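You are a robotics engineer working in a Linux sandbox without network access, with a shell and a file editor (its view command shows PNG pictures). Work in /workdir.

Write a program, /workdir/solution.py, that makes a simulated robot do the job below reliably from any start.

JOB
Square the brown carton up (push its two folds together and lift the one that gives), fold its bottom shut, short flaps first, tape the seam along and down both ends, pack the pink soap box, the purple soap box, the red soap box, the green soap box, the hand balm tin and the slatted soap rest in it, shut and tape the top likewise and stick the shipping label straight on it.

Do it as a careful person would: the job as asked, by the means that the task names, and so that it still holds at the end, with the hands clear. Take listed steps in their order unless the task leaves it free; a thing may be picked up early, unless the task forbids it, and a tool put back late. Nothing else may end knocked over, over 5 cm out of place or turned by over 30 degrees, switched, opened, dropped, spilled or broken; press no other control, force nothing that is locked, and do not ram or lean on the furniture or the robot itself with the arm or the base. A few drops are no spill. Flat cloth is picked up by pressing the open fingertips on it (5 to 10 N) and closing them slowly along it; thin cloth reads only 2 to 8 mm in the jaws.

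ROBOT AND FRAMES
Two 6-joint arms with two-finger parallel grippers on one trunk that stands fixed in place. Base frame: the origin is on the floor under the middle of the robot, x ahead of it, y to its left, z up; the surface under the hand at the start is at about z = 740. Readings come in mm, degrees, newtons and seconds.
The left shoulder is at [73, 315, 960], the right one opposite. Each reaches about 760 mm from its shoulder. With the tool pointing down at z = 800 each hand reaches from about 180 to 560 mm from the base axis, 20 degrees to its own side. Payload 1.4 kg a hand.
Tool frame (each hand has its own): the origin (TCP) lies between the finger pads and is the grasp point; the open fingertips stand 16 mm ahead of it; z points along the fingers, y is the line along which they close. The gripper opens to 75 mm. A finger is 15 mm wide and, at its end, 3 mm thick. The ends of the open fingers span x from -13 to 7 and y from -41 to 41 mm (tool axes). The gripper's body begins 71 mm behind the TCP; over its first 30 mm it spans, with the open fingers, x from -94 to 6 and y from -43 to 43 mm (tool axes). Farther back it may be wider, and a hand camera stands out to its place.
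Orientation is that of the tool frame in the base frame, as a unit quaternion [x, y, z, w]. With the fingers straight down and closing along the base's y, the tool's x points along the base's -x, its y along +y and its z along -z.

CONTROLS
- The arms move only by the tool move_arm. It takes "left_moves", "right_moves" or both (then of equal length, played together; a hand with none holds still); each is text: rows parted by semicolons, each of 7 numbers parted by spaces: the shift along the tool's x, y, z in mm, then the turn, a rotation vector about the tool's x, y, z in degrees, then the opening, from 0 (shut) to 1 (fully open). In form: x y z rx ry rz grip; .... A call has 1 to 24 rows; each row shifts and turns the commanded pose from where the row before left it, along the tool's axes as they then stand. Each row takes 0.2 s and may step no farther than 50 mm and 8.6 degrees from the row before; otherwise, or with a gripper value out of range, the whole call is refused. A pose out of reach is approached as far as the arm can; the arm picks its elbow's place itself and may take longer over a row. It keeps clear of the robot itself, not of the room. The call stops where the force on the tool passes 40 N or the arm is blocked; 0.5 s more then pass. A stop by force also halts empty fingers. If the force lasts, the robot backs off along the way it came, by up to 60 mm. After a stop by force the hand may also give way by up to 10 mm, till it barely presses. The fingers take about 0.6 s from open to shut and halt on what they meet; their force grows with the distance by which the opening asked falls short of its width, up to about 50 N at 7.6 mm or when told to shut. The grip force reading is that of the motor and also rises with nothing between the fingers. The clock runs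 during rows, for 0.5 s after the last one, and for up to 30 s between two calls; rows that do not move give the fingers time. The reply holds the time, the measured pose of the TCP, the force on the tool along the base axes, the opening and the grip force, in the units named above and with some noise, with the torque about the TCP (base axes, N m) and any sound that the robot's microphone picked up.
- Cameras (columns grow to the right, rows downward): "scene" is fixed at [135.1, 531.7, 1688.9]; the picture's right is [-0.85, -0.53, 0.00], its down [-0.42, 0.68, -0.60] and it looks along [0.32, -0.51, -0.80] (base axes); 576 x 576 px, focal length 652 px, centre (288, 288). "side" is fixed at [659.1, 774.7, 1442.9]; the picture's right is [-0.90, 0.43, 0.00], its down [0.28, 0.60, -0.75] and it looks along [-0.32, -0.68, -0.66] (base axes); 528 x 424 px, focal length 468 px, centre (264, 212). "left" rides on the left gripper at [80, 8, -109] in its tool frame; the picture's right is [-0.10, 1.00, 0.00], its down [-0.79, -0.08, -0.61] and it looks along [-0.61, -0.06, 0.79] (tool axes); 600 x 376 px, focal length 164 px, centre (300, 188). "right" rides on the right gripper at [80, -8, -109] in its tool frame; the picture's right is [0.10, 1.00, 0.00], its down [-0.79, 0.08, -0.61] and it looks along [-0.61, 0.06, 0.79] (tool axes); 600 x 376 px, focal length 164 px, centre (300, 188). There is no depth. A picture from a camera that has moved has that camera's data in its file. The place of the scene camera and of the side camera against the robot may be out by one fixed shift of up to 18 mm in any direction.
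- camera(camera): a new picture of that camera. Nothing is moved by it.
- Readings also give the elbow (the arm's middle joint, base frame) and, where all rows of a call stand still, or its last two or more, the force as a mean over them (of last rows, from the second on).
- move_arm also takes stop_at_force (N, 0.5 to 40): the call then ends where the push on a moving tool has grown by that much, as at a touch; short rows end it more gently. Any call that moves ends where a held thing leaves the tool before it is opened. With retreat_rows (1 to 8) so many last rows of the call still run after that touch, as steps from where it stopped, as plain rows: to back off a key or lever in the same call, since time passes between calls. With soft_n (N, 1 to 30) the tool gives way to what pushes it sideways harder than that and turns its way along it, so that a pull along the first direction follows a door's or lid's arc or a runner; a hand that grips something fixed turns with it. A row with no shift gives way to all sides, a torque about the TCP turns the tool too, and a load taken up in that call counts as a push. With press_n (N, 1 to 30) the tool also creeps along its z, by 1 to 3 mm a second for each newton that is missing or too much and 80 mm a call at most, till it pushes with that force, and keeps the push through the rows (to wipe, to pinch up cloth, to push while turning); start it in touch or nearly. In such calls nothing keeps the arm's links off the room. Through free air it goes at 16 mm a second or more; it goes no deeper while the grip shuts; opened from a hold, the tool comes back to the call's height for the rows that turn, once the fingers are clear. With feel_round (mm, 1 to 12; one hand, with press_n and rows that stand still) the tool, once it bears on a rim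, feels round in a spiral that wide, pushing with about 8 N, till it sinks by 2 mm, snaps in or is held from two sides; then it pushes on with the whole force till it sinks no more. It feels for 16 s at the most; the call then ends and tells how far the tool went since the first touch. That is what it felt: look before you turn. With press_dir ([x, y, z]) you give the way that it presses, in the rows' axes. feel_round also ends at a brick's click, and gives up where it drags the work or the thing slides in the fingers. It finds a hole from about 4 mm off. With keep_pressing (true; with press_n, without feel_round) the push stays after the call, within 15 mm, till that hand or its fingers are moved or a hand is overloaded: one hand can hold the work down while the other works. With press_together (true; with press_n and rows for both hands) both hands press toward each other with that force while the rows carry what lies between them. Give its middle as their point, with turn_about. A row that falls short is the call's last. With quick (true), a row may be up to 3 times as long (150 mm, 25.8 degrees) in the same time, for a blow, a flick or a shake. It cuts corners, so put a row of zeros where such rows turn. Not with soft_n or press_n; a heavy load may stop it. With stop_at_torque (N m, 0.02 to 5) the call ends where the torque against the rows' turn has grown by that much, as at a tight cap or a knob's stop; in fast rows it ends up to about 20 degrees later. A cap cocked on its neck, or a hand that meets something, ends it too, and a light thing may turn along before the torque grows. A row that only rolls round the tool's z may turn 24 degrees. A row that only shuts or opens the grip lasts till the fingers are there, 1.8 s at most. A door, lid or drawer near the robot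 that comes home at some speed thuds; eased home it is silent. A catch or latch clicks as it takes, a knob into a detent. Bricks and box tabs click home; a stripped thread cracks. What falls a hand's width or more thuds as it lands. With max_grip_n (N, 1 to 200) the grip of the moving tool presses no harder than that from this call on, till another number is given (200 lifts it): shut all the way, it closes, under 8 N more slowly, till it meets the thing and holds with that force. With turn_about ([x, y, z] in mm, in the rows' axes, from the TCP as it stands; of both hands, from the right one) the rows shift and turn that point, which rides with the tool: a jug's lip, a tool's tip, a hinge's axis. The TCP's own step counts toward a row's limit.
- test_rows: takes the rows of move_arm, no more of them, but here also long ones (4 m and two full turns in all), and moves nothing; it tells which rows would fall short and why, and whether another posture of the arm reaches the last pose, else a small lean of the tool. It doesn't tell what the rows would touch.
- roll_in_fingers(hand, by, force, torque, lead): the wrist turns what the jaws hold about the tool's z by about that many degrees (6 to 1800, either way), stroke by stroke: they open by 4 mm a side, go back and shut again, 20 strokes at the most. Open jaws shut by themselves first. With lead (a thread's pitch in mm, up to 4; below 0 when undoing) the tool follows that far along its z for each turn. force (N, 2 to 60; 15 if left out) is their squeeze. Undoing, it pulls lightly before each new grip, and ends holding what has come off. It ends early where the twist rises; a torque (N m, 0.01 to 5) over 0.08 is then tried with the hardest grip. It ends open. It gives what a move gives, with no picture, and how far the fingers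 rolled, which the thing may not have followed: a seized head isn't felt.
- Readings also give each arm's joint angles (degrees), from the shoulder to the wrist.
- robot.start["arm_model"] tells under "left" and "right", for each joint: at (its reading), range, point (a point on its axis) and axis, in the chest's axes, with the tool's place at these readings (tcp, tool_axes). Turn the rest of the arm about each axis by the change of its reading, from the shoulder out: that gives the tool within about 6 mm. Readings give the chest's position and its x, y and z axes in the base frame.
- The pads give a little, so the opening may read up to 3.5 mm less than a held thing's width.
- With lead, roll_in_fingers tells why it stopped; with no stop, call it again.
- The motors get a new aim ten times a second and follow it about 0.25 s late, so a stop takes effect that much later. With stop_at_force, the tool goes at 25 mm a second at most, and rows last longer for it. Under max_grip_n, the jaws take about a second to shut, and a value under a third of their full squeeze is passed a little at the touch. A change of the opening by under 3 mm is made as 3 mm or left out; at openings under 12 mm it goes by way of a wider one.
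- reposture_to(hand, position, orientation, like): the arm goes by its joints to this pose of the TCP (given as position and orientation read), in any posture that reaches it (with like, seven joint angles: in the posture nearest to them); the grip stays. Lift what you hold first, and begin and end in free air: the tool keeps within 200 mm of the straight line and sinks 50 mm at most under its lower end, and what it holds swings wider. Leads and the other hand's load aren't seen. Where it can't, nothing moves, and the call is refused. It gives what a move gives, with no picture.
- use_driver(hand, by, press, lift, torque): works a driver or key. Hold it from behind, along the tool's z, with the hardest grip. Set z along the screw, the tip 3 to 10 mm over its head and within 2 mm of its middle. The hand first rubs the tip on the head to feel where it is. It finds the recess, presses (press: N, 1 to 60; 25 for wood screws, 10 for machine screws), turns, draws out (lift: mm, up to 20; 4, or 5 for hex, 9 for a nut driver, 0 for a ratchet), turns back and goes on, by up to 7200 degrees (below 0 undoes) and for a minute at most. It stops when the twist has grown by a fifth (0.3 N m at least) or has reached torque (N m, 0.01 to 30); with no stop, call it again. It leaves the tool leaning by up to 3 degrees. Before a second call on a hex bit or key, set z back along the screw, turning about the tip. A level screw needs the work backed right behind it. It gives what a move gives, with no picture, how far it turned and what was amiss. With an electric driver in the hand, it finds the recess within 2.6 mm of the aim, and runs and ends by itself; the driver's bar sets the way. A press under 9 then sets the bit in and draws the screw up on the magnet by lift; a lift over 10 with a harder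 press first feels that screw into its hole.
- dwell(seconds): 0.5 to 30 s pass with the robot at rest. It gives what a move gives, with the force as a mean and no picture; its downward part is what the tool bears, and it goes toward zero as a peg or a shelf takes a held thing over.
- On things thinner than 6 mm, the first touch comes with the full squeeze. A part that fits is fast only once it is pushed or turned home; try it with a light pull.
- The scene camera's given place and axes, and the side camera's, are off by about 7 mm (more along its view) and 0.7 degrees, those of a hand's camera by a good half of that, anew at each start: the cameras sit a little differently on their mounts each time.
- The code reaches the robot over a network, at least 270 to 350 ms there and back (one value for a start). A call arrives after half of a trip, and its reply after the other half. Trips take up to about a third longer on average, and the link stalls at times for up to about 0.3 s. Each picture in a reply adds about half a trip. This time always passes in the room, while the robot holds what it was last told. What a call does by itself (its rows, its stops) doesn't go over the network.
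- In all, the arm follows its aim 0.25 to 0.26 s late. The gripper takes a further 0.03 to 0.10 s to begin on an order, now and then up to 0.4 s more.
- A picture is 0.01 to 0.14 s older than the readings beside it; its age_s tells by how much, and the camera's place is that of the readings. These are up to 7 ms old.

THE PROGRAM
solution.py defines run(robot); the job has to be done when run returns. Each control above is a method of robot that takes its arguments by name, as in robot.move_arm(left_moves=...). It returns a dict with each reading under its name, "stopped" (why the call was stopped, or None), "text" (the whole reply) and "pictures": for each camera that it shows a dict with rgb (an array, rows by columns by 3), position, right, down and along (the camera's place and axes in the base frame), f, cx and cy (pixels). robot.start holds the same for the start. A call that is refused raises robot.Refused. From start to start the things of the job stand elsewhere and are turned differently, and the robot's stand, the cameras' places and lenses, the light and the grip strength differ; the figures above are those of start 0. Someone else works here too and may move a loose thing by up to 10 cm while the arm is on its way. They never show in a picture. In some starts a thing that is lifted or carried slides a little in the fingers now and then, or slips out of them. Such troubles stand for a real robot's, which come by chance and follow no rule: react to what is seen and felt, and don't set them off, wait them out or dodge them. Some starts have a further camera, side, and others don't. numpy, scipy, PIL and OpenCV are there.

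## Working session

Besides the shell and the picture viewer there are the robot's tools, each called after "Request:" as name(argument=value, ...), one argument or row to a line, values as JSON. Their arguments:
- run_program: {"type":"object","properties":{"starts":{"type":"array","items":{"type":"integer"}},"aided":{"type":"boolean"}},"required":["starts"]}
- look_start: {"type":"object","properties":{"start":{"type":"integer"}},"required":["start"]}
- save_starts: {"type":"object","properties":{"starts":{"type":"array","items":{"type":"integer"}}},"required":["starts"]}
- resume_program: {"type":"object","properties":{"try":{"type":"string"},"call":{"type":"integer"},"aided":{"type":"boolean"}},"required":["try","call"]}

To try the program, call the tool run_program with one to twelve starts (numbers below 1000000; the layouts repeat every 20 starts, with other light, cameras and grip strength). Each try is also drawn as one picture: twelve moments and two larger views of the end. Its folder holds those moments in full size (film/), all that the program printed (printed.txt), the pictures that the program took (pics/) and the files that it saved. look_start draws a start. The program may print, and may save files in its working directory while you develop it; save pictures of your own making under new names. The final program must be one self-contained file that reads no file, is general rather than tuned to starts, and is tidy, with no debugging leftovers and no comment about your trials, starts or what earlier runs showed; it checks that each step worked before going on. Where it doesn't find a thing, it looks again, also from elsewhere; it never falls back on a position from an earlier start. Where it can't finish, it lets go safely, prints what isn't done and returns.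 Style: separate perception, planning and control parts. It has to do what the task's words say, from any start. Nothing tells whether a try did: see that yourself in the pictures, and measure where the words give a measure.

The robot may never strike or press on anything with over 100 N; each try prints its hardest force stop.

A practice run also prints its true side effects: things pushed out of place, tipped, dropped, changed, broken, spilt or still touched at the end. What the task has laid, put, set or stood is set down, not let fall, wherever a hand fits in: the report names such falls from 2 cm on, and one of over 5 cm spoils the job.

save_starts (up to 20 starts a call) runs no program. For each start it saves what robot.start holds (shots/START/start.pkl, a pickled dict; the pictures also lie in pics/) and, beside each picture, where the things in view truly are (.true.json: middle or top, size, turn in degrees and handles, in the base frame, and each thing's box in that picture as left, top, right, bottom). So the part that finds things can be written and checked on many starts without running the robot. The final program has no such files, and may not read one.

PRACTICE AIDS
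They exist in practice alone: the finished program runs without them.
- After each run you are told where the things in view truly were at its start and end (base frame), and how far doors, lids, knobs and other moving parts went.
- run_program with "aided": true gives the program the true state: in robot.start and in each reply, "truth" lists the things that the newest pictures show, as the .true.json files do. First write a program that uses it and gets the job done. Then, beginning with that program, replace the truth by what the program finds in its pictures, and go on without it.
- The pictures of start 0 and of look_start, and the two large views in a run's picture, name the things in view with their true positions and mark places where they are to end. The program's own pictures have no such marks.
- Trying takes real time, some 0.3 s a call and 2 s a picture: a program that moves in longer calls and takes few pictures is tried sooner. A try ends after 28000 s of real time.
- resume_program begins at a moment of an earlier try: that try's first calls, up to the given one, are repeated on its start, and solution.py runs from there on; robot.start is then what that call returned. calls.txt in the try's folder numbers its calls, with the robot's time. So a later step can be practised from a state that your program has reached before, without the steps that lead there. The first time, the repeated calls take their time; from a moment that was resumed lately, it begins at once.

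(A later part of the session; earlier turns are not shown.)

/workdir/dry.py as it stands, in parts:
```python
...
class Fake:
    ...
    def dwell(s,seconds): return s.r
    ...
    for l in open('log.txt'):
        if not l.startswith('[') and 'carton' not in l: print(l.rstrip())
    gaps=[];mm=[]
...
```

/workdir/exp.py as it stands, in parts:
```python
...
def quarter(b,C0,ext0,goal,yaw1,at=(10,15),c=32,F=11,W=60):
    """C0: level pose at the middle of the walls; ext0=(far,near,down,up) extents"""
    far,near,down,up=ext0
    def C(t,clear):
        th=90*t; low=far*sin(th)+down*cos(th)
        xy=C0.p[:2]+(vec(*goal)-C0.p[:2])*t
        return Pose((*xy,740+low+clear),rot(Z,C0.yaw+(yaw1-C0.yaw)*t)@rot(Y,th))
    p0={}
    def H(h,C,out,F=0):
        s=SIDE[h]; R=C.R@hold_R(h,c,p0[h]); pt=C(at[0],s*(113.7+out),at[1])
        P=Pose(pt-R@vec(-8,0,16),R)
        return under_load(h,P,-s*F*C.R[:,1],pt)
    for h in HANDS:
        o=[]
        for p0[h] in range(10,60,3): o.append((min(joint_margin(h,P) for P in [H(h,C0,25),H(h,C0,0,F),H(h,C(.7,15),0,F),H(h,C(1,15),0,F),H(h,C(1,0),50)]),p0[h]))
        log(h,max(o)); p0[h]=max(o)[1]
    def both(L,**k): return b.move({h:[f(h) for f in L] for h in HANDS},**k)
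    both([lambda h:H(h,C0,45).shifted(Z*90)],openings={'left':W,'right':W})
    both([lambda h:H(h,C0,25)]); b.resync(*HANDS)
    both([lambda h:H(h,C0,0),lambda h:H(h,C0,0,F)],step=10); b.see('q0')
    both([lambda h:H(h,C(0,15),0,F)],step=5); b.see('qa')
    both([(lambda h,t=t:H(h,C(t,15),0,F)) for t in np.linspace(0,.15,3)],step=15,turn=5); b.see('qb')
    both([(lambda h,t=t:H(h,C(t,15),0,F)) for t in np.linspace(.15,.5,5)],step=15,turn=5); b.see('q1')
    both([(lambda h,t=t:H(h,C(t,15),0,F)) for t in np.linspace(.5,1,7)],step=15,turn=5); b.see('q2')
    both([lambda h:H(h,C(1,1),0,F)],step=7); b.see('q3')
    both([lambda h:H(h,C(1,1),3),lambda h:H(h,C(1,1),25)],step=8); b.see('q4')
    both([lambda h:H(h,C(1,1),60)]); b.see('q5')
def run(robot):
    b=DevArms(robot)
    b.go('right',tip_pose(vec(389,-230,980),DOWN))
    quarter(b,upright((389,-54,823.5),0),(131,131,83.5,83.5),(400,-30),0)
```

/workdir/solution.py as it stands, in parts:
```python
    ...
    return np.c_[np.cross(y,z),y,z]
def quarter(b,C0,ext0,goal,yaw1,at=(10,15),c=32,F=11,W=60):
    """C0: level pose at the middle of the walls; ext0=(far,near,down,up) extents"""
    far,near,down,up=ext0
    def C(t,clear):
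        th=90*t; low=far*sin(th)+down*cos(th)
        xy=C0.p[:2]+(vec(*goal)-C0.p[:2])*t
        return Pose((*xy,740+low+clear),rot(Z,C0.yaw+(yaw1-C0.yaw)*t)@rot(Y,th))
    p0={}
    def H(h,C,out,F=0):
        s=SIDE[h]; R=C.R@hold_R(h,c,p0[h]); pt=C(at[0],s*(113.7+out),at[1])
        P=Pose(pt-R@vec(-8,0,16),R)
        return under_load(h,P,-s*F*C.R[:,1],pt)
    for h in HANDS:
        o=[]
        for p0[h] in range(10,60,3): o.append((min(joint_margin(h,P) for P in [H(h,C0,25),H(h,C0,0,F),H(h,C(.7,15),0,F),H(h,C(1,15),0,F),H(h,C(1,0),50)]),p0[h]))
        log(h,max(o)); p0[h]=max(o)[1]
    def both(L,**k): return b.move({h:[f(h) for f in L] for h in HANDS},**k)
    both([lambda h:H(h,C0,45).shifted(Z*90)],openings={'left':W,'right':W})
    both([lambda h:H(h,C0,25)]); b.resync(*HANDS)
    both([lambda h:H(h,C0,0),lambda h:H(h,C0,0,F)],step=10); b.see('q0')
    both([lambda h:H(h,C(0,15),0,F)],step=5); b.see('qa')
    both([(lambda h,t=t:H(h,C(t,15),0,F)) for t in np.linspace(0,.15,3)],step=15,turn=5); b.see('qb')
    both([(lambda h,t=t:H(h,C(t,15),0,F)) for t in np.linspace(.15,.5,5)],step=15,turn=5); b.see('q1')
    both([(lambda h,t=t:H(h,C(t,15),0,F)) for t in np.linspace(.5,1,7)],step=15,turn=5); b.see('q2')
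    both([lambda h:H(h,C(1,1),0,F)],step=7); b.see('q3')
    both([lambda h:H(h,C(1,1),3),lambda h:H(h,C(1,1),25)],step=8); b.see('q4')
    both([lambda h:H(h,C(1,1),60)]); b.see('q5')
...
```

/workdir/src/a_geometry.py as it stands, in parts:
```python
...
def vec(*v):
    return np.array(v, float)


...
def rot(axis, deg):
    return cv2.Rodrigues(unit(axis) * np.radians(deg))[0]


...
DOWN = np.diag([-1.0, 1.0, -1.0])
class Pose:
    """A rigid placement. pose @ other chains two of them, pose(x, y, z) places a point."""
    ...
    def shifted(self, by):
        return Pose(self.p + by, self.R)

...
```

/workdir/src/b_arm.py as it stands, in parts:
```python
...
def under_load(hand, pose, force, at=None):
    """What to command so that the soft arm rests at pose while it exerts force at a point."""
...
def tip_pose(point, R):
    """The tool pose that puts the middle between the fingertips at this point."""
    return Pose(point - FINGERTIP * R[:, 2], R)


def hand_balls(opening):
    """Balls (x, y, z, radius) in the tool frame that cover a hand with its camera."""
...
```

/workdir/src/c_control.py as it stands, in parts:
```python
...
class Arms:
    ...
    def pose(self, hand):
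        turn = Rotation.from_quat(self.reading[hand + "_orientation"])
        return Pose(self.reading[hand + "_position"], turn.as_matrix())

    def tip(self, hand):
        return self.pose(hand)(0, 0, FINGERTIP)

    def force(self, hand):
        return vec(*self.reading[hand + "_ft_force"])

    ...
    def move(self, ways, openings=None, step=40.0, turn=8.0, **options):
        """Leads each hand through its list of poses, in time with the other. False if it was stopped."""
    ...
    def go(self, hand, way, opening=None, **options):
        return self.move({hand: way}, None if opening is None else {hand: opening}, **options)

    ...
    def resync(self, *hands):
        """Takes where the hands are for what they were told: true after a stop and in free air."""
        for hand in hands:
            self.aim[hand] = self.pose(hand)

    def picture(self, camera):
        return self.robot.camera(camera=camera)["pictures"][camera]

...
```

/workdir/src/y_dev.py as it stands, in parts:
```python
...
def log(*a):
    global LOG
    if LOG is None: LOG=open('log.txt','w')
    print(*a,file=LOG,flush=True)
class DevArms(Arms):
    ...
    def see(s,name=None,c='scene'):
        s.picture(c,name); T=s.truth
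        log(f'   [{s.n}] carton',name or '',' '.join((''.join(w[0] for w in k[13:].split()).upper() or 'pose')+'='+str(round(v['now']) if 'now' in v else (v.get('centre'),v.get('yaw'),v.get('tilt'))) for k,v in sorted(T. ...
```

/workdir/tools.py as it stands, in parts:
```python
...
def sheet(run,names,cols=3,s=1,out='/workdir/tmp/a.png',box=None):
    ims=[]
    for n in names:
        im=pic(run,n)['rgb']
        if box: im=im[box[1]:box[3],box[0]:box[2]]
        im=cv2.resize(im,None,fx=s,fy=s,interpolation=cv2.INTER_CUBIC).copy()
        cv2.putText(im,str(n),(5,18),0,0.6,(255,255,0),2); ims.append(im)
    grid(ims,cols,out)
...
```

```bash
cd /workdir && sed -i "s/H(h,C(1,1),60)/H(h,C(1,1),40)/; s/(400,-30),0)/(380,-20),0)/" exp.py && sed -i "s/if not l.startswith('\[') and/if not l.startswith(('[','   TEXT')) and/" dry.py && ./mk && python3 dry.py 14
```

```text
left (np.float64(5.109161427075662), 34)
right (np.float64(4.4409266183345295), 25)
min arm gap (194, 66.5) min joint margin (2, 61.1) time 74.5
```

Request:
resume_program(
  try="014_start3",
  call=46,
  aided=true,
)

```text
start 3: the program ran to its end; ended at 89 s after 19 calls; force stops 0; side effects: pk carton back top is still touched; picture: runs/017_start3/film.png
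truly, at the start (base frame, mm): pink soap box middle [342.0, 325.0, 766.0], turned -79.0 degrees; brown carton inside top [344.0, 58.0, 823.0], turned -88.0 degrees; purple soap box middle [355.0, 236.0, 766.0], turned -81.0 degrees; red soap box middle [454.0, 340.0, 766.0], turned -83.0 degrees; green soap box middle [467.0, 251.0, 766.0], turned -85.0 degrees; hand balm tin middle [553.0, 356.0, 763.0], turned -82.0 degrees; slatted soap rest middle [581.0, 267.0, 760.0], turned 8.0 degrees; shipping label middle [521.0, -464.0, 826.0], turned -95.0 degrees; brown carton back bottom flap middle [302.0, -103.0, 751.0], turned to 0.0 degrees (shut 90.0, open 0.0); brown carton back wall middle [394.0, -100.0, 751.0], turned to 178.0 degrees (shut 90.0, open 0.0); brown carton front bottom flap middle [297.0, 57.0, 742.0], turned to 0.0 degrees (shut 90.0, open 0.0); brown carton left bottom flap middle [300.0, 87.0, 748.0], turned to 0.0 degrees (shut 90.0, open 0.0); brown carton right wall middle [395.0, -130.0, 745.0], turned to 2.0 degrees (shut 90.0, open 0.0); order board middle [460.0, 296.0, 745.0], turned -82.0 degrees; brown carton left wall middle [388.0, 90.0, 748.0], turned to 2.0 degrees (shut 90.0, open 0.0); brown carton back top flap middle [485.0, -97.0, 751.0], turned to 0.0 degrees (shut 90.0, open 0.0)
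truly, at the end (base frame, mm): brown carton middle [382.0, 14.0, 742.0], turned -90.0 degrees; pink soap box middle [342.0, 325.0, 766.0], turned -79.0 degrees; brown carton inside top [337.0, 14.0, 824.0], turned -90.0 degrees; purple soap box middle [355.0, 236.0, 766.0], turned -81.0 degrees; red soap box middle [454.0, 340.0, 766.0], turned -83.0 degrees; green soap box middle [467.0, 251.0, 766.0], turned -85.0 degrees; hand balm tin middle [553.0, 356.0, 763.0], turned -82.0 degrees; slatted soap rest middle [581.0, 267.0, 760.0], turned 8.0 degrees; shipping label middle [521.0, -464.0, 826.0], turned -95.0 degrees; brown carton back wall middle [382.0, 34.0, 904.0], turned to 83.1 degrees (shut 90.0, open 0.0); brown carton back top flap middle [473.0, 33.0, 902.0], turned to 3.5 degrees (shut 90.0, open 0.0); brown carton right wall middle [382.0, -88.0, 823.0], turned to 96.9 degrees (shut 90.0, open 0.0); brown carton left wall middle [382.0, 136.0, 823.0], turned to 96.9 degrees (shut 90.0, open 0.0); brown carton left top flap middle [470.0, 136.0, 823.0], turned to -0.0 degrees (shut 90.0, open 0.0); brown carton right top flap middle [469.0, -88.0, 823.0], turned to -0.0 degrees (shut 90.0, open 0.0); brown carton right bottom flap middle [294.0, -87.0, 823.0], turned to 1.0 degrees (shut 90.0, open 0.0)
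truly, parts that move: brown carton back bottom flap turns from 90 (shut) to 0 (open) degrees: 0 at the start, 0 to 0 on the way, 0 at the end; brown carton back wall turns from 90 (shut) to 0 (open) degrees: 178 at the start, 83.1 to 178 on the way, 83.1 at the end; brown carton front bottom flap turns from 90 (shut) to 0 (open) degrees: 0 at the start, 0 to 0 on the way, 0 at the end; brown carton left bottom flap turns from 90 (shut) to 0 (open) degrees: 0 at the start, 0 to 0 on the way, 0 at the end; brown carton right wall turns from 90 (shut) to 0 (open) degrees: 2 at the start, 2 to 96.9 on the way, 96.9 at the end; brown carton left wall turns from 90 (shut) to 0 (open) degrees: 2 at the start, 2 to 96.9 on the way, 96.9 at the end; brown carton back top flap turns from 90 (shut) to 0 (open) degrees: 0 at the start, 0 to 4.5 on the way, 3.5 at the end; brown carton right top flap turns from 90 (shut) to 0 (open) degrees: -0 at the start, -0 to -0 on the way, -0 at the end
```

```bash
cd /workdir && ./lg; python3 -c "
from tools import *
sheet(17,['qa','qb','q1','q2','q3','q5'],cols=3,box=(60,60,460,460))
"
```

```text
/workdir/runs/017_start3
[1] r t=62.5 p=[ 389.5 -229.6 995.4] e=[ 0.5 0.4 -0.6] r=[ 0.3 0.3 -0.2] F=[3. 1. 0.2] w=49.9
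left (np.float64(5.109161427075662), 34)
right (np.float64(4.4409266183345295), 25)
[2] l t=67.3 p=[396.7 123.7 928.5] e=[-0.9 1.2 -0.9] r=[ 0.3 -0. -0.2] F=[-0.3 -0.4 -3. ] w=60.3
[2] r t=67.3 p=[ 395. -230. 928.4] e=[-2.5 0.5 -0.8] r=[ 0.2 0.8 -0. ] F=[-1. 0.6 0.1] w=60.1
[3] l t=68.8 p=[396.3 104.3 840.2] e=[-1.3 1.8 0.8] r=[ 0.3 -0.3 -0.4] F=[0.9 0.9 1.6] w=60.3
[3] r t=68.8 p=[ 395.4 -210.9 842.4] e=[-2.1 -0.4 3.2] r=[ 0.2 -0.1 0.3] F=[ 0. -0.9 1.5] w=60.1
[4] l t=71.0 p=[396.2 73.6 841.3] e=[ 9.2 13. -8.7] r=[1.7 1.3 5.2] F=[-0.3 9.6 1.5] w=60.3
[4] r t=71.0 p=[ 394.2 -181.5 838. ] e=[ 9.5 -11.9 -6.4] r=[-1.6 0.7 -5.3] F=[ -0.3 -10.9 1.9] w=60.1
 [5] carton q0 pose=([388.0, -51.0, 742.0], -90.0, 0) BTF=0 BW=92 LBF=0 LTF=0 LW=88 RBF=0 RTF=0 RW=88
[6] l t=73.1 p=[397.4 72.8 855.5] e=[10.5 12.2 -9.6] r=[1.8 0.8 5.5] F=[-0.7 8.5 -1.6] w=60.3
[6] r t=73.1 p=[ 396.3 -182.1 851.4] e=[ 11.6 -12.5 -8. ] r=[-1.8 1.1 -5.7] F=[ 0.9 -8.3 -2.2] w=60.1
 [7] carton qa pose=([389.0, -50.0, 748.0], -89.0, 3) BTF=0 BW=96 LBF=0 LTF=0 LW=84 RBF=0 RTF=0 RW=84
[8] l t=75.6 p=[394.8 68.7 886.9] e=[ 3.8 2.8 -5.8] r=[0.8 0. 1.4] F=[ 0.4 1.9 -1.5] w=60.3
[8] r t=75.6 p=[ 391.8 -168.8 881.2] e=[ 3.5 -4.4 -6.6] r=[-1. 0.8 -2.3] F=[ 0.5 -2.7 -2.5] w=60.1
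 [9] carton qb pose=([395.0, -35.0, 777.0], -85.0, 19) BW=117 LBF=0 LTF=0 LW=63 RBF=1 RTF=0 RW=63
[10] l t=78.8 p=[398.2 79.2 921.4] e=[ 0.3 0.6 -3.6] r=[0.4 0.2 0.5] F=[-3.1 0.6 0.5] w=60.3
[10] r t=78.8 p=[ 397.5 -153.1 917.7] e=[ 1.9 -0.7 -5.8] r=[-0.9 0.2 -0.7] F=[-1.5 -0.7 -0.3] w=60.1
 [11] carton q1 pose=([393.0, 2.0, 767.0], -84.0, 14) BTF=0 BW=118 LTF=0 LW=62 RBF=1 RTF=0 RW=62
[12] l t=82.8 p=[406.4 77.4 925.2] e=[ 6.7 -18.5 36.8] r=[-11.3 1.5 3.6] F=[-0.8 1.7 19.5] w=59.4
[12] r t=82.8 p=[ 399.4 -135.4 891. ] e=[0.6 0.1 2. ] r=[ 0.6 0.7 -1. ] F=[-0.6 -5.6 4.3] w=60.1
 [13] carton q2 pose=([384.0, 13.0, 742.0], -89.0, 0) BTF=0 BW=98 LTF=0 LW=82 RBF=1 RTF=0 RW=82
[14] l t=84.5 p=[405.2 76.5 922.6] e=[ 5.5 -19.4 48.2] r=[-12.9 4. 4.7] F=[-0.8 4.7 27.8] w=59.0
[14] r t=84.5 p=[ 394.8 -135.3 886.5] e=[-4. 0.2 11.5] r=[ 1.6 4.1 -2.2] F=[ 0.6 -11.8 11.7] w=60.3
 [15] carton q3 pose=([382.0, 14.0, 742.0], -90.0, 0) BTF=4 BW=99 LTF=0 LW=81 RBF=1 RTF=0 RW=81
[16] l t=87.1 p=[406.7 101.7 922.8] e=[ 10.8 -34.8 59.4] r=[-17.3 4.5 8.5] F=[ 0.2 -0.6 27.7] w=59.0
[16] r t=87.1 p=[ 396.7 -173.8 861.2] e=[ 1. 2.7 -2.3] r=[ 0.3 0.3 -0.1] F=[-2. 0.5 0.5] w=60.1
 [17] carton q4 pose=([382.0, 14.0, 742.0], -90.0, 0) BTF=4 BW=90 LTF=0 LW=90 RBF=1 RTF=0 RW=90
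[18] l t=88.6 p=[405.1 118.5 921.9] e=[ 9.2 -33. 58.5] r=[-15.9 5.7 9.6] F=[ 2.3 1.7 29.3] w=58.7
[18] r t=88.6 p=[ 396.2 -189.5 861.4] e=[ 0.5 2. -2.1] r=[ 0.3 0.3 -0.1] F=[-2.6 0.9 0.2] w=60.1
 [19] carton q5 pose=([382.0, 14.0, 742.0], -90.0, 0) BTF=4 BW=83 LTF=0 LW=97 RBF=1 RTF=0 RW=97
```

View /workdir/tmp/a.png

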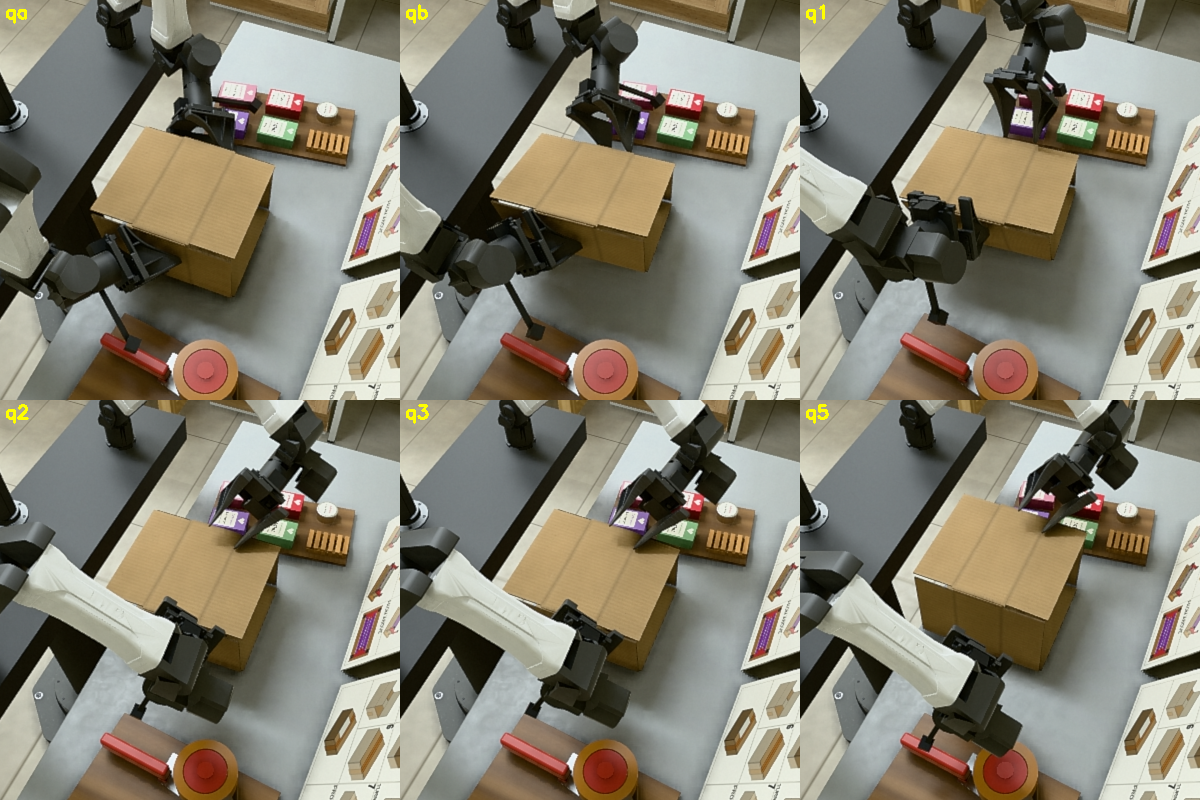

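```bash
cd /workdir && cp exp.py old/quarter1.py && python3 - <<'E'
s=open('exp.py').read()
i=s.index("    both([lambda h:H(h,C(0,15),0,F)],step=5)"); j=s.index("def run(")
s=s[:i]+"""    b.picture('left','l0'); b.picture('right','r0')
    both([lambda h:H(h,C(0,20),0,F)],step=20); b.see('qa'); b.picture('left','l1'); b.picture('right','r1')
    for i in range(3): b.dwell(1); b.see()
    both([lambda h:H(h,C(0,20),0,20)],step=20); b.see('qb')
    both([lambda h:H(h,C(0,40),0,20)],step=20); b.see('qc'); b.picture('left','l2'); b.picture('right','r2')
    for i in range(3): b.dwell(1); b.see()
"""+s[j:]
open('exp.py','w').write(s)
E
./mk
```

```text
(no output)
```

Request:
resume_program(
  try="014_start3",
  call=46,
  aided=true,
)

```text
start 3: the program ran to its end; ended at 94 s after 29 calls; force stops 0; side effects: pk carton right is still touched; pk carton left is still touched; picture: runs/018_start3/film.png
truly, at the start (base frame, mm): pink soap box middle [342.0, 325.0, 766.0], turned -79.0 degrees; brown carton inside top [344.0, 58.0, 823.0], turned -88.0 degrees; purple soap box middle [355.0, 236.0, 766.0], turned -81.0 degrees; red soap box middle [454.0, 340.0, 766.0], turned -83.0 degrees; green soap box middle [467.0, 251.0, 766.0], turned -85.0 degrees; hand balm tin middle [553.0, 356.0, 763.0], turned -82.0 degrees; slatted soap rest middle [581.0, 267.0, 760.0], turned 8.0 degrees; shipping label middle [521.0, -464.0, 826.0], turned -95.0 degrees; brown carton back bottom flap middle [302.0, -103.0, 751.0], turned to 0.0 degrees (shut 90.0, open 0.0); brown carton back wall middle [394.0, -100.0, 751.0], turned to 178.0 degrees (shut 90.0, open 0.0); brown carton front bottom flap middle [297.0, 57.0, 742.0], turned to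 0.0 degrees (shut 90.0, open 0.0); brown carton left bottom flap middle [300.0, 87.0, 748.0], turned to 0.0 degrees (shut 90.0, open 0.0); brown carton right wall middle [395.0, -130.0, 745.0], turned to 2.0 degrees (shut 90.0, open 0.0); order board middle [460.0, 296.0, 745.0], turned -82.0 degrees; brown carton left wall middle [388.0, 90.0, 748.0], turned to 2.0 degrees (shut 90.0, open 0.0); brown carton back top flap middle [485.0, -97.0, 751.0], turned to 0.0 degrees (shut 90.0, open 0.0)
truly, at the end (base frame, mm): brown carton middle [379.0, -44.0, 766.0], turned -84.0 degrees; pink soap box middle [342.0, 325.0, 766.0], turned -79.0 degrees; purple soap box middle [355.0, 236.0, 766.0], turned -81.0 degrees; red soap box middle [454.0, 340.0, 766.0], turned -83.0 degrees; green soap box middle [467.0, 251.0, 766.0], turned -85.0 degrees; hand balm tin middle [553.0, 356.0, 763.0], turned -82.0 degrees; slatted soap rest middle [581.0, 267.0, 760.0], turned 8.0 degrees; shipping label middle [521.0, -464.0, 826.0], turned -95.0 degrees; brown carton right wall middle [392.0, -163.0, 871.0], turned to 69.5 degrees (shut 90.0, open 0.0); brown carton left wall middle [369.0, 54.0, 823.0], turned to 69.5 degrees (shut 90.0, open 0.0); brown carton right top flap middle [479.0, -154.0, 870.0], turned to -0.0 degrees (shut 90.0, open 0.0); brown carton left top flap middle [456.0, 63.0, 823.0], turned to 0.0 degrees (shut 90.0, open 0.0); brown carton right bottom flap middle [305.0, -173.0, 870.0], turned to 0.0 degrees (shut 90.0, open 0.0); brown carton left bottom flap middle [282.0, 44.0, 823.0], turned to 0.0 degrees (shut 90.0, open 0.0); brown carton back wall middle [382.0, -65.0, 928.0], turned to 110.5 degrees (shut 90.0, open 0.0); brown carton back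 top flap middle [472.0, -55.0, 928.0], turned to 0.1 degrees (shut 90.0, open 0.0)
truly, parts that move: brown carton back bottom flap turns from 90 (shut) to 0 (open) degrees: 0 at the start, 0 to 0 on the way, 0 at the end; brown carton back wall turns from 90 (shut) to 0 (open) degrees: 178 at the start, 91.9 to 178 on the way, 110.5 at the end; brown carton front bottom flap turns from 90 (shut) to 0 (open) degrees: 0 at the start, 0 to 0 on the way, 0 at the end; brown carton left bottom flap turns from 90 (shut) to 0 (open) degrees: 0 at the start, 0 to 0 on the way, 0 at the end; brown carton right wall turns from 90 (shut) to 0 (open) degrees: 2 at the start, 2 to 88.1 on the way, 69.5 at the end; brown carton left wall turns from 90 (shut) to 0 (open) degrees: 2 at the start, 2 to 88.1 on the way, 69.5 at the end; brown carton back top flap turns from 90 (shut) to 0 (open) degrees: 0 at the start, 0 to 0.1 on the way, 0.1 at the end; brown carton right top flap turns from 90 (shut) to 0 (open) degrees: -0 at the start, -0 to -0 on the way, -0 at the end
```

```bash
cd /workdir && ./lg | tail -28; python3 -c "
from tools import *
sheet(18,['l0','l1','l2','r0','r1','r2'],cols=3,box=(150,40,450,300),s=1.6)
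"
```

```text
 [5] carton q0 pose=([388.0, -51.0, 742.0], -89.0, 0) BTF=0 BW=92 LBF=0 LTF=0 LW=88 RBF=0 RTF=0 RW=88
[8] l t=73.5 p=[396.4 72.6 860.7] e=[ 9.5 12. -9.4] r=[1.7 0.9 5.1] F=[ 0.7 8.1 -1.7] w=60.3
[8] r t=73.5 p=[ 395. -181.7 856.8] e=[ 10.3 -12.1 -7.6] r=[-1.5 1.1 -5.4] F=[ 0.9 -8.1 -1.4] w=60.1
 [9] carton qa pose=([388.0, -50.0, 751.0], -89.0, 5) BTF=0 BW=97 LBF=0 LTF=0 LW=83 RBF=0 RTF=0 RW=83
[12] l t=77.0 p=[396.3 72.6 860.7] e=[ 9.4 12. -9.4] r=[1.7 0.9 5.1] F=[ 0.7 8.7 -0.8] w=60.3
[12] r t=77.0 p=[ 395. -181.7 856.9] e=[ 10.3 -12.1 -7.5] r=[-1.5 1. -5.3] F=[ 1.2 -9.4 -1.7] w=60.1
 [13] carton pose=([388.0, -50.0, 751.0], -89.0, 5) BTF=0 BW=97 LBF=0 LTF=0 LW=83 RBF=0 RTF=0 RW=83
[14] l t=79.4 p=[396.3 72.6 860.7] e=[ 9.4 12. -9.4] r=[1.7 0.9 5.1] F=[ 0.5 7.6 -1.4] w=60.3
[14] r t=79.4 p=[ 395. -181.7 856.9] e=[ 10.3 -12.1 -7.5] r=[-1.5 1. -5.3] F=[ 0.9 -8.9 -1.6] w=60.1
 [15] carton pose=([388.0, -50.0, 751.0], -89.0, 5) BTF=0 BW=97 LBF=0 LTF=0 LW=83 RBF=0 RTF=0 RW=83
[16] l t=81.7 p=[396.3 72.6 860.7] e=[ 9.4 12. -9.4] r=[1.7 0.9 5.1] F=[-0.5 9. -0.1] w=60.3
[16] r t=81.7 p=[ 395. -181.7 856.9] e=[ 10.3 -12.1 -7.5] r=[-1.5 1. -5.3] F=[ 1.7 -8.2 -1.8] w=60.1
 [17] carton pose=([388.0, -50.0, 751.0], -89.0, 5) BTF=0 BW=97 LBF=0 LTF=0 LW=83 RBF=0 RTF=0 RW=83
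[18] l t=83.3 p=[394.9 69.1 864. ] e=[ 18. 21. -14.8] r=[3.4 1.6 9.1] F=[-0.7 16.7 -0.5] w=60.3
[18] r t=83.3 p=[ 396.7 -180.3 860.1] e=[ 23.5 -22.6 -8.9] r=[-3.6 0.8 -9.6] F=[ 1. -14.3 -0.9] w=60.1
 [19] carton qb pose=([386.0, -49.0, 753.0], -87.0, 6) BTF=0 BW=100 LBF=0 LTF=0 LW=80 RBF=0 RTF=0 RW=80
[20] l t=84.8 p=[389.5 64.8 882.7] e=[ 12.9 16.6 -16.1] r=[3.3 1.9 7.2] F=[-2.5 12.4 -3.1] w=60.3
[20] r t=84.8 p=[ 398.2 -179.1 883. ] e=[ 25. -21.4 -6. ] r=[-3.3 -0.3 -9.1] F=[ 2.3 -11.1 -0.1] w=60.3
 [21] carton qc pose=([379.0, -44.0, 765.0], -84.0, 13) BTF=0 BW=110 LBF=0 LTF=0 LW=70 RBF=0 RTF=0 RW=70
[24] l t=88.2 p=[389.2 64.5 882.7] e=[ 12.6 16.3 -16.1] r=[3.2 2. 6.9] F=[-1.3 12.8 -0.6] w=60.5
[24] r t=88.2 p=[ 398.1 -179. 884.1] e=[ 24.9 -21.3 -4.9] r=[-3.3 -0.5 -9.1] F=[ 2.1 -11.8 1.7] w=60.3
 [25] carton pose=([379.0, -44.0, 766.0], -84.0, 13) BTF=0 BW=110 LBF=0 LTF=0 LW=70 RBF=0 RTF=0 RW=70
[26] l t=90.6 p=[389.2 64.5 882.7] e=[ 12.6 16.3 -16.1] r=[3.2 2. 6.9] F=[-1.8 13.4 -0.3] w=60.5
[26] r t=90.6 p=[ 398.2 -179. 884.2] e=[ 25. -21.3 -4.8] r=[-3.4 -0.5 -9.2] F=[ 1.8 -12.9 1.4] w=60.3
 [27] carton pose=([379.0, -44.0, 766.0], -84.0, 13) BTF=0 BW=110 LBF=0 LTF=0 LW=70 RBF=0 RTF=0 RW=70
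[28] l t=93.0 p=[389.1 64.5 882.7] e=[ 12.5 16.3 -16.1] r=[3.2 2. 6.9] F=[-1.3 12.7 0.1] w=60.5
[28] r t=93.0 p=[ 398.2 -178.9 884.3] e=[ 25. -21.2 -4.7] r=[-3.3 -0.5 -9.1] F=[ 3.3 -12.1 1.2] w=60.3
 [29] carton pose=([379.0, -44.0, 766.0], -84.0, 13) BTF=0 BW=110 LBF=0 LTF=0 LW=70 RBF=0 RTF=0 RW=70
```

View /workdir/tmp/a.png

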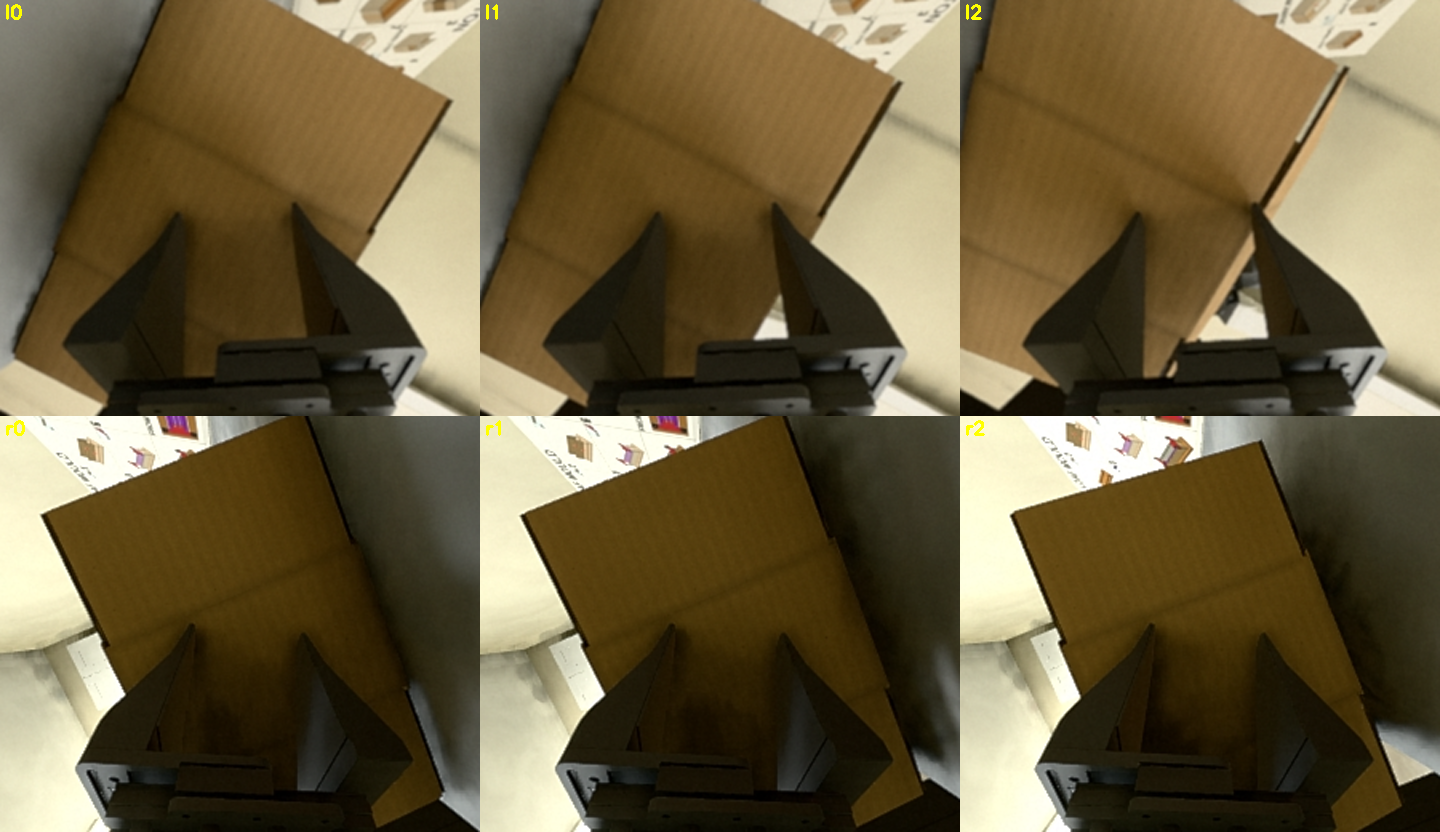

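```bash
cd /workdir && cat > exp.py <<'E'
def run(robot):
    b=DevArms(robot); b.verbose=False
    b.move({'left':[tip_pose(vec(388,140,860),DOWN),tip_pose(vec(388,140,760),DOWN)],'right':tip_pose(vec(390,-120,860),DOWN)},{'left':50,'right':0}) if 0 else None
    b.go('right',tip_pose(vec(390,-120,880),DOWN),0)
    b.go('left',[tip_pose(vec(388,130,860),DOWN),tip_pose(vec(388,130,760),DOWN)],50)
    b.go('left',tip_pose(vec(388,130,730),DOWN),stop_at_force=4); p=b.tip('left')
    b.go('left',under_load('left',tip_pose(p,DOWN),(0,0,-30)).shifted(-3*Z),step=5)
    for name,R,d,w in (('flat',DOWN,Y,0),('flat x',DOWN,X,0),('-x corner',rot(Y,-32)@DOWN,Y,60),('+x corner',rot(Y,20)@DOWN,Y,60),('outer edge',rot(X,25)@DOWN,X,0),('inner edge',rot(X,25)@DOWN,X,50),('flat open',DOWN,X,60)):
        B=hand_balls(w); low=(B[:,:3]@R[2]-B[:,3]).min()
        c=vec(390,-120,752-low)
        b.go('right',[Pose(c+Z*40,R),Pose(c+Z*8,R)],w); b.resync('right')
        b.go('right',Pose(c-Z*15,R),stop_at_force=4); P=Pose(b.pose('right').p,R); f0=b.force('right')
        out=[]
        for s in (0,30,-30,30,0):
            b.go('right',under_load('right',P.shifted(d*s-Z*2),(0,0,-14)),step=10); b.dwell(0.5); f=b.force('right'); out.append((round(f@d,1),round(f[2],1)))
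        log(name,P.p[2]+low,[tuple(map(float,o)) for o in out],'mu',round((out[2][0]-out[3][0])/(out[2][1]+out[3][1]),2))
        b.go('right',Pose(c+Z*40,R))
    b.see()
E
./mk
```

```text
(no output)
```

Request:
run_program(
  starts=[3],
  aided=true,
)

```text
start 3: the program ran to its end; ended at 148 s after 96 calls; force stops 0; side effects: none; picture: runs/019_start3/film.png
truly, at the start (base frame, mm): pink soap box middle [342.0, 325.0, 766.0], turned -79.0 degrees; brown carton inside top [344.0, 58.0, 823.0], turned -88.0 degrees; purple soap box middle [355.0, 236.0, 766.0], turned -81.0 degrees; red soap box middle [454.0, 340.0, 766.0], turned -83.0 degrees; green soap box middle [467.0, 251.0, 766.0], turned -85.0 degrees; hand balm tin middle [553.0, 356.0, 763.0], turned -82.0 degrees; slatted soap rest middle [581.0, 267.0, 760.0], turned 8.0 degrees; shipping label middle [521.0, -464.0, 826.0], turned -95.0 degrees; brown carton back bottom flap middle [302.0, -103.0, 751.0], turned to 0.0 degrees (shut 90.0, open 0.0); brown carton back wall middle [394.0, -100.0, 751.0], turned to 178.0 degrees (shut 90.0, open 0.0); brown carton front bottom flap middle [297.0, 57.0, 742.0], turned to 0.0 degrees (shut 90.0, open 0.0); brown carton left bottom flap middle [300.0, 87.0, 748.0], turned to 0.0 degrees (shut 90.0, open 0.0); brown carton right wall middle [395.0, -130.0, 745.0], turned to 2.0 degrees (shut 90.0, open 0.0); order board middle [460.0, 296.0, 745.0], turned -82.0 degrees; brown carton left wall middle [388.0, 90.0, 748.0], turned to 2.0 degrees (shut 90.0, open 0.0); brown carton back top flap middle [485.0, -97.0, 751.0], turned to 0.0 degrees (shut 90.0, open 0.0)
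truly, at the end (base frame, mm): pink soap box middle [342.0, 325.0, 766.0], turned -79.0 degrees; brown carton inside top [336.0, 63.0, 824.0], turned -85.0 degrees; purple soap box middle [355.0, 236.0, 766.0], turned -81.0 degrees; red soap box middle [454.0, 340.0, 766.0], turned -83.0 degrees; green soap box middle [467.0, 251.0, 766.0], turned -85.0 degrees; hand balm tin middle [553.0, 356.0, 763.0], turned -82.0 degrees; slatted soap rest middle [581.0, 267.0, 760.0], turned 8.0 degrees; shipping label middle [521.0, -464.0, 826.0], turned -95.0 degrees; brown carton left wall middle [378.0, 97.0, 748.0], turned to 2.0 degrees (shut 90.0, open 0.0); brown carton right wall middle [398.0, -123.0, 745.0], turned to 2.0 degrees (shut 90.0, open 0.0); brown carton back wall middle [395.0, -92.0, 751.0], turned to 178.0 degrees (shut 90.0, open 0.0); brown carton left top flap middle [465.0, 105.0, 748.0], turned to 0.1 degrees (shut 90.0, open 0.0); brown carton right bottom flap middle [311.0, -130.0, 745.0], turned to 0.0 degrees (shut 90.0, open 0.0); brown carton left bottom flap middle [291.0, 89.0, 748.0], turned to 0.1 degrees (shut 90.0, open 0.0); brown carton back bottom flap middle [304.0, -101.0, 751.0], turned to 0.0 degrees (shut 90.0, open 0.0); brown carton front top flap middle [472.0, 75.0, 742.0], turned to -0.0 degrees (shut 90.0, open 0.0)
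truly, parts that move: brown carton back bottom flap turns from 90 (shut) to 0 (open) degrees: 0 at the start, 0 to 0 on the way, 0 at the end; brown carton back wall turns from 90 (shut) to 0 (open) degrees: 178 at the start, 178 to 178 on the way, 178 at the end; brown carton front bottom flap turns from 90 (shut) to 0 (open) degrees: 0 at the start, 0 to 0 on the way, 0 at the end; brown carton left bottom flap turns from 90 (shut) to 0 (open) degrees: 0 at the start, 0 to 0.1 on the way, 0.1 at the end; brown carton right wall turns from 90 (shut) to 0 (open) degrees: 2 at the start, 2 to 2 on the way, 2 at the end; brown carton left wall turns from 90 (shut) to 0 (open) degrees: 2 at the start, 2 to 2.1 on the way, 2 at the end; brown carton back top flap turns from 90 (shut) to 0 (open) degrees: 0 at the start, 0 to 0 on the way, 0 at the end; brown carton right top flap turns from 90 (shut) to 0 (open) degrees: -0 at the start, -0 to -0 on the way, 0 at the end
```

```bash
cd /workdir && ./lg | grep -v TEXT
```

```text
/workdir/runs/019_start3
flat 752.5 [(1.8, 18.6), (-5.9, 16.3), (7.5, 12.5), (-6.2, 14.7), (0.9, 17.5)] mu 0.5
flat x 752.3 [(-0.5, 15.6), (-4.7, 11.5), (6.2, 22.1), (-4.2, 11.9), (1.6, 17.3)] mu 0.31
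-x corner 760.1155362215001 [(-0.8, 18.3), (-7.9, 27.1), (7.7, 11.8), (-7.6, 26.7), (-1.6, 19.3)] mu 0.4
+x corner 750.0898549265036 [(-0.1, 14.2), (-6.5, 14.4), (6.1, 10.4), (-8.2, 13.4), (-0.2, 12.6)] mu 0.6
outer edge 753.3840713759124 [(0.3, 15.0), (-4.7, 12.0), (5.1, 17.8), (-5.3, 11.4), (4.1, 15.7)] mu 0.36
inner edge 752.018614832395 [(1.2, 12.8), (-5.3, 10.5), (6.4, 20.0), (-4.7, 12.6), (1.7, 16.2)] mu 0.34
flat open 751.9 [(1.5, 16.8), (-6.2, 9.7), (6.3, 20.9), (-6.0, 11.0), (2.8, 16.8)] mu 0.39
 [96] carton BBF=0 BW=178 FTF=0 LBF=0 LTF=0 LW=2 RBF=0 RW=2
```

```bash
cd /workdir && cp old/quarter1.py exp.py && python3 - <<'E'
s=open('exp.py').read()
s=s.replace("F=11,W=60","F=20,W=60")
s=s.replace("""step=5); b.see('qa')
""","""step=5); b.see('qa'); b.dwell(1)
    both([lambda h:H(h,C(0,35),0,F),lambda h:H(h,C(0,15),0,F)],step=5); b.dwell(1); b.see()
""")
open('exp.py','w').write(s)
E
./mk; python3 dry.py 14
```

```text
left (np.float64(5.109161427075662), 34)
right (np.float64(4.47990035347938), 25)
min arm gap (168, 71.3) min joint margin (2, 61.1) time 77.3
```

Request:
resume_program(
  try="014_start3",
  call=46,
  aided=true,
)

```text
start 3: the program ran to its end; ended at 97 s after 23 calls; force stops 0; side effects: pk carton back top is still touched; picture: runs/020_start3/film.png
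truly, at the start (base frame, mm): pink soap box middle [342.0, 325.0, 766.0], turned -79.0 degrees; brown carton inside top [344.0, 58.0, 823.0], turned -88.0 degrees; purple soap box middle [355.0, 236.0, 766.0], turned -81.0 degrees; red soap box middle [454.0, 340.0, 766.0], turned -83.0 degrees; green soap box middle [467.0, 251.0, 766.0], turned -85.0 degrees; hand balm tin middle [553.0, 356.0, 763.0], turned -82.0 degrees; slatted soap rest middle [581.0, 267.0, 760.0], turned 8.0 degrees; shipping label middle [521.0, -464.0, 826.0], turned -95.0 degrees; brown carton back bottom flap middle [302.0, -103.0, 751.0], turned to 0.0 degrees (shut 90.0, open 0.0); brown carton back wall middle [394.0, -100.0, 751.0], turned to 178.0 degrees (shut 90.0, open 0.0); brown carton front bottom flap middle [297.0, 57.0, 742.0], turned to 0.0 degrees (shut 90.0, open 0.0); brown carton left bottom flap middle [300.0, 87.0, 748.0], turned to 0.0 degrees (shut 90.0, open 0.0); brown carton right wall middle [395.0, -130.0, 745.0], turned to 2.0 degrees (shut 90.0, open 0.0); order board middle [460.0, 296.0, 745.0], turned -82.0 degrees; brown carton left wall middle [388.0, 90.0, 748.0], turned to 2.0 degrees (shut 90.0, open 0.0); brown carton back top flap middle [485.0, -97.0, 751.0], turned to 0.0 degrees (shut 90.0, open 0.0)
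truly, at the end (base frame, mm): brown carton middle [376.0, 37.0, 746.0], turned -84.0 degrees; pink soap box middle [342.0, 325.0, 766.0], turned -79.0 degrees; brown carton inside top [338.0, 33.0, 831.0], turned -84.0 degrees; purple soap box middle [355.0, 236.0, 766.0], turned -81.0 degrees; red soap box middle [454.0, 340.0, 766.0], turned -83.0 degrees; green soap box middle [467.0, 251.0, 766.0], turned -85.0 degrees; hand balm tin middle [553.0, 356.0, 763.0], turned -82.0 degrees; slatted soap rest middle [581.0, 267.0, 760.0], turned 8.0 degrees; shipping label middle [521.0, -464.0, 826.0], turned -95.0 degrees; brown carton back wall middle [391.0, 14.0, 907.0], turned to 99.1 degrees (shut 90.0, open 0.0); brown carton right wall middle [395.0, -86.0, 826.0], turned to 80.9 degrees (shut 90.0, open 0.0); brown carton back top flap middle [480.0, 23.0, 892.0], turned to 10.5 degrees (shut 90.0, open 0.0); brown carton left wall middle [372.0, 137.0, 826.0], turned to 80.9 degrees (shut 90.0, open 0.0); brown carton left top flap middle [459.0, 145.0, 820.0], turned to -0.0 degrees (shut 90.0, open 0.0); brown carton right bottom flap middle [308.0, -94.0, 833.0], turned to 1.3 degrees (shut 90.0, open 0.0); brown carton right top flap middle [482.0, -77.0, 819.0], turned to -0.2 degrees (shut 90.0, open 0.0)
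truly, parts that move: brown carton back bottom flap turns from 90 (shut) to 0 (open) degrees: 0 at the start, 0 to 0.1 on the way, 0.1 at the end; brown carton back wall turns from 90 (shut) to 0 (open) degrees: 178 at the start, 92.2 to 178 on the way, 99.1 at the end; brown carton front bottom flap turns from 90 (shut) to 0 (open) degrees: 0 at the start, 0 to 0 on the way, 0 at the end; brown carton left bottom flap turns from 90 (shut) to 0 (open) degrees: 0 at the start, 0 to 0 on the way, 0 at the end; brown carton right wall turns from 90 (shut) to 0 (open) degrees: 2 at the start, 2 to 87.8 on the way, 80.9 at the end; brown carton left wall turns from 90 (shut) to 0 (open) degrees: 2 at the start, 2 to 87.8 on the way, 80.9 at the end; brown carton back top flap turns from 90 (shut) to 0 (open) degrees: 0 at the start, 0 to 10.5 on the way, 10.5 at the end; brown carton right top flap turns from 90 (shut) to 0 (open) degrees: -0 at the start, -0.2 to -0 on the way, -0.2 at the end
```

```bash
cd /workdir && ./lg | tail -n +9
```

```text
[4] l t=71.0 p=[396.7 70.8 842.9] e=[ 19.6 22.8 -15.9] r=[3.6 1.8 9.7] F=[-0.6 17.9 0.1] w=60.3
[4] r t=71.0 p=[ 394.4 -179.9 837.8] e=[ 21.2 -22.2 -11.2] r=[-3. 1.1 -9.8] F=[ -1. -18.2 -0.1] w=60.1
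 [5] carton q0 pose=([389.0, -51.0, 742.0], -89.0, 0) BTF=0 BW=92 LBF=0 LTF=0 LW=88 RBF=0 RTF=0 RW=88
[6] l t=73.1 p=[397.5 70.3 857.9] e=[ 20.6 22.3 -15.9] r=[ 3.6 1.5 10. ] F=[-2. 15.5 1.8] w=60.3
[6] r t=73.1 p=[ 395.9 -180.1 852.6] e=[ 22.7 -22.4 -11.4] r=[ -3.2 1.2 -10.3] F=[ 0.5 -16.2 -1.9] w=60.1
 [7] carton qa pose=([389.0, -50.0, 749.0], -89.0, 4) BTF=0 BW=96 LBF=0 LTF=0 LW=84 RBF=0 RTF=0 RW=84
[8] l t=75.6 p=[397.6 70.4 857.9] e=[ 20.7 22.4 -15.9] r=[3.6 1.5 9.9] F=[-0.2 16.4 0.9] w=60.3
[8] r t=75.6 p=[ 396. -180. 852.6] e=[ 22.8 -22.3 -11.4] r=[ -3.2 1.2 -10.3] F=[ 0.1 -16.4 -1.7] w=60.1
[9] l t=78.5 p=[394.2 61.7 875.8] e=[17.3 13.7 2. ] r=[ 1.1 -2.6 6.2] F=[-7.1 22.5 12.1] w=59.8
[9] r t=78.5 p=[ 403.4 -185.4 859.7] e=[ 30.2 -27.7 -4.3] r=[ -3.9 -1.3 -11.9] F=[ 3.3 -21.8 2.7] w=60.5
[10] l t=80.3 p=[394.3 61.7 875.9] e=[17.4 13.7 2.1] r=[ 1.2 -2.7 6.2] F=[-6.2 21. 10.3] w=59.8
[10] r t=80.3 p=[ 403.4 -185.5 859.6] e=[ 30.2 -27.8 -4.4] r=[ -3.9 -1.3 -11.9] F=[ 3.6 -19.3 2.4] w=60.5
 [11] carton pose=([390.0, -50.0, 754.0], -86.0, 6) BTF=0 BW=104 LBF=0 LTF=0 LW=76 RBF=2 RTF=0 RW=76
[12] l t=82.8 p=[389.8 63.4 890.5] e=[ 7.2 9.9 -12.5] r=[3.1 1.2 4.1] F=[-2.5 9.7 0.1] w=60.5
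[12] r t=82.8 p=[ 395.3 -166.9 885.7] e=[ 17.2 -14.4 -8.9] r=[-3.3 -0.2 -6.2] F=[ 1.3 -12.4 2.1] w=60.5
 [13] carton qb pose=([388.0, -35.0, 776.0], -83.0, 18) BW=118 LBF=0 LTF=0 LW=62 RBF=2 RTF=0 RW=62
[14] l t=86.0 p=[393.7 65.3 935.7] e=[ 0.1 -1.3 -0.5] r=[ 0.4 -0.3 0.4] F=[-3.3 -1.3 -0.7] w=60.3
[14] r t=86.0 p=[ 391.8 -140. 929.1] e=[ 1.8 0.3 -4.7] r=[-0.5 -0.1 -0.5] F=[-3. 0.2 -0.1] w=60.1
 [15] carton q1 pose=([376.0, 36.0, 742.0], -84.0, 0) BBF=0 BTF=0 BW=106 LW=74 RBF=1 RTF=0 RW=74
[16] l t=90.0 p=[404.5 76.9 923.7] e=[ 2.1 -7. 25.5] r=[-6.4 2.8 2.6] F=[-1.3 7.5 14.7] w=59.6
[16] r t=90.0 p=[ 407. -119.5 918.9] e=[ 5.8 3.8 19.6] r=[ 4.9 0.6 -2.5] F=[ 0.5 -15.9 20.2] w=59.4
 [17] carton q2 pose=([376.0, 36.0, 742.0], -84.0, 0) BTF=4 BW=104 LTF=0 LW=76 RBF=1 RTF=0 RW=76
[18] l t=91.8 p=[404.8 74.7 921.4] e=[ 2.3 -9.2 37.1] r=[-8.4 4.8 3.7] F=[-1.1 10.2 21.2] w=59.2
[18] r t=91.8 p=[ 405.2 -119.6 914.8] e=[ 4. 3.7 29.5] r=[ 6.8 2.9 -3.5] F=[ 0.7 -21.5 26.5] w=59.0
 [19] carton q3 pose=([376.0, 36.0, 742.0], -84.0, 0) BTF=6 BW=105 LTF=0 LW=76 RBF=1 RTF=0 RW=76
[20] l t=94.8 p=[411.2 101. 915.9] e=[ 15.3 -35.5 52.5] r=[-17. 0.4 6.7] F=[ 3. -4.9 20.9] w=59.6
[20] r t=94.8 p=[ 393.6 -171.8 864.5] e=[-2.1 4.7 1. ] r=[ 1.4 1.1 -0.8] F=[-2. 1. 1.2] w=60.1
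 [21] carton q4 pose=([376.0, 37.0, 744.0], -84.0, 2) BTF=10 BW=105 LTF=0 LW=75 RBF=1 RTF=0 RW=75
[22] l t=96.4 p=[414.2 115.4 917.4] e=[ 18.3 -36.1 54. ] r=[-17. 0.3 8.2] F=[ 1.7 -5.5 23.4] w=59.4
[22] r t=96.4 p=[ 395.3 -188.8 862. ] e=[-0.4 2.7 -1.5] r=[ 0.2 0.4 -0.3] F=[-2.8 0.2 -0.2] w=60.1
 [23] carton q5 pose=([376.0, 37.0, 746.0], -84.0, 4) BTF=10 BW=99 LTF=0 LW=81 RBF=1 RTF=0 RW=81
```

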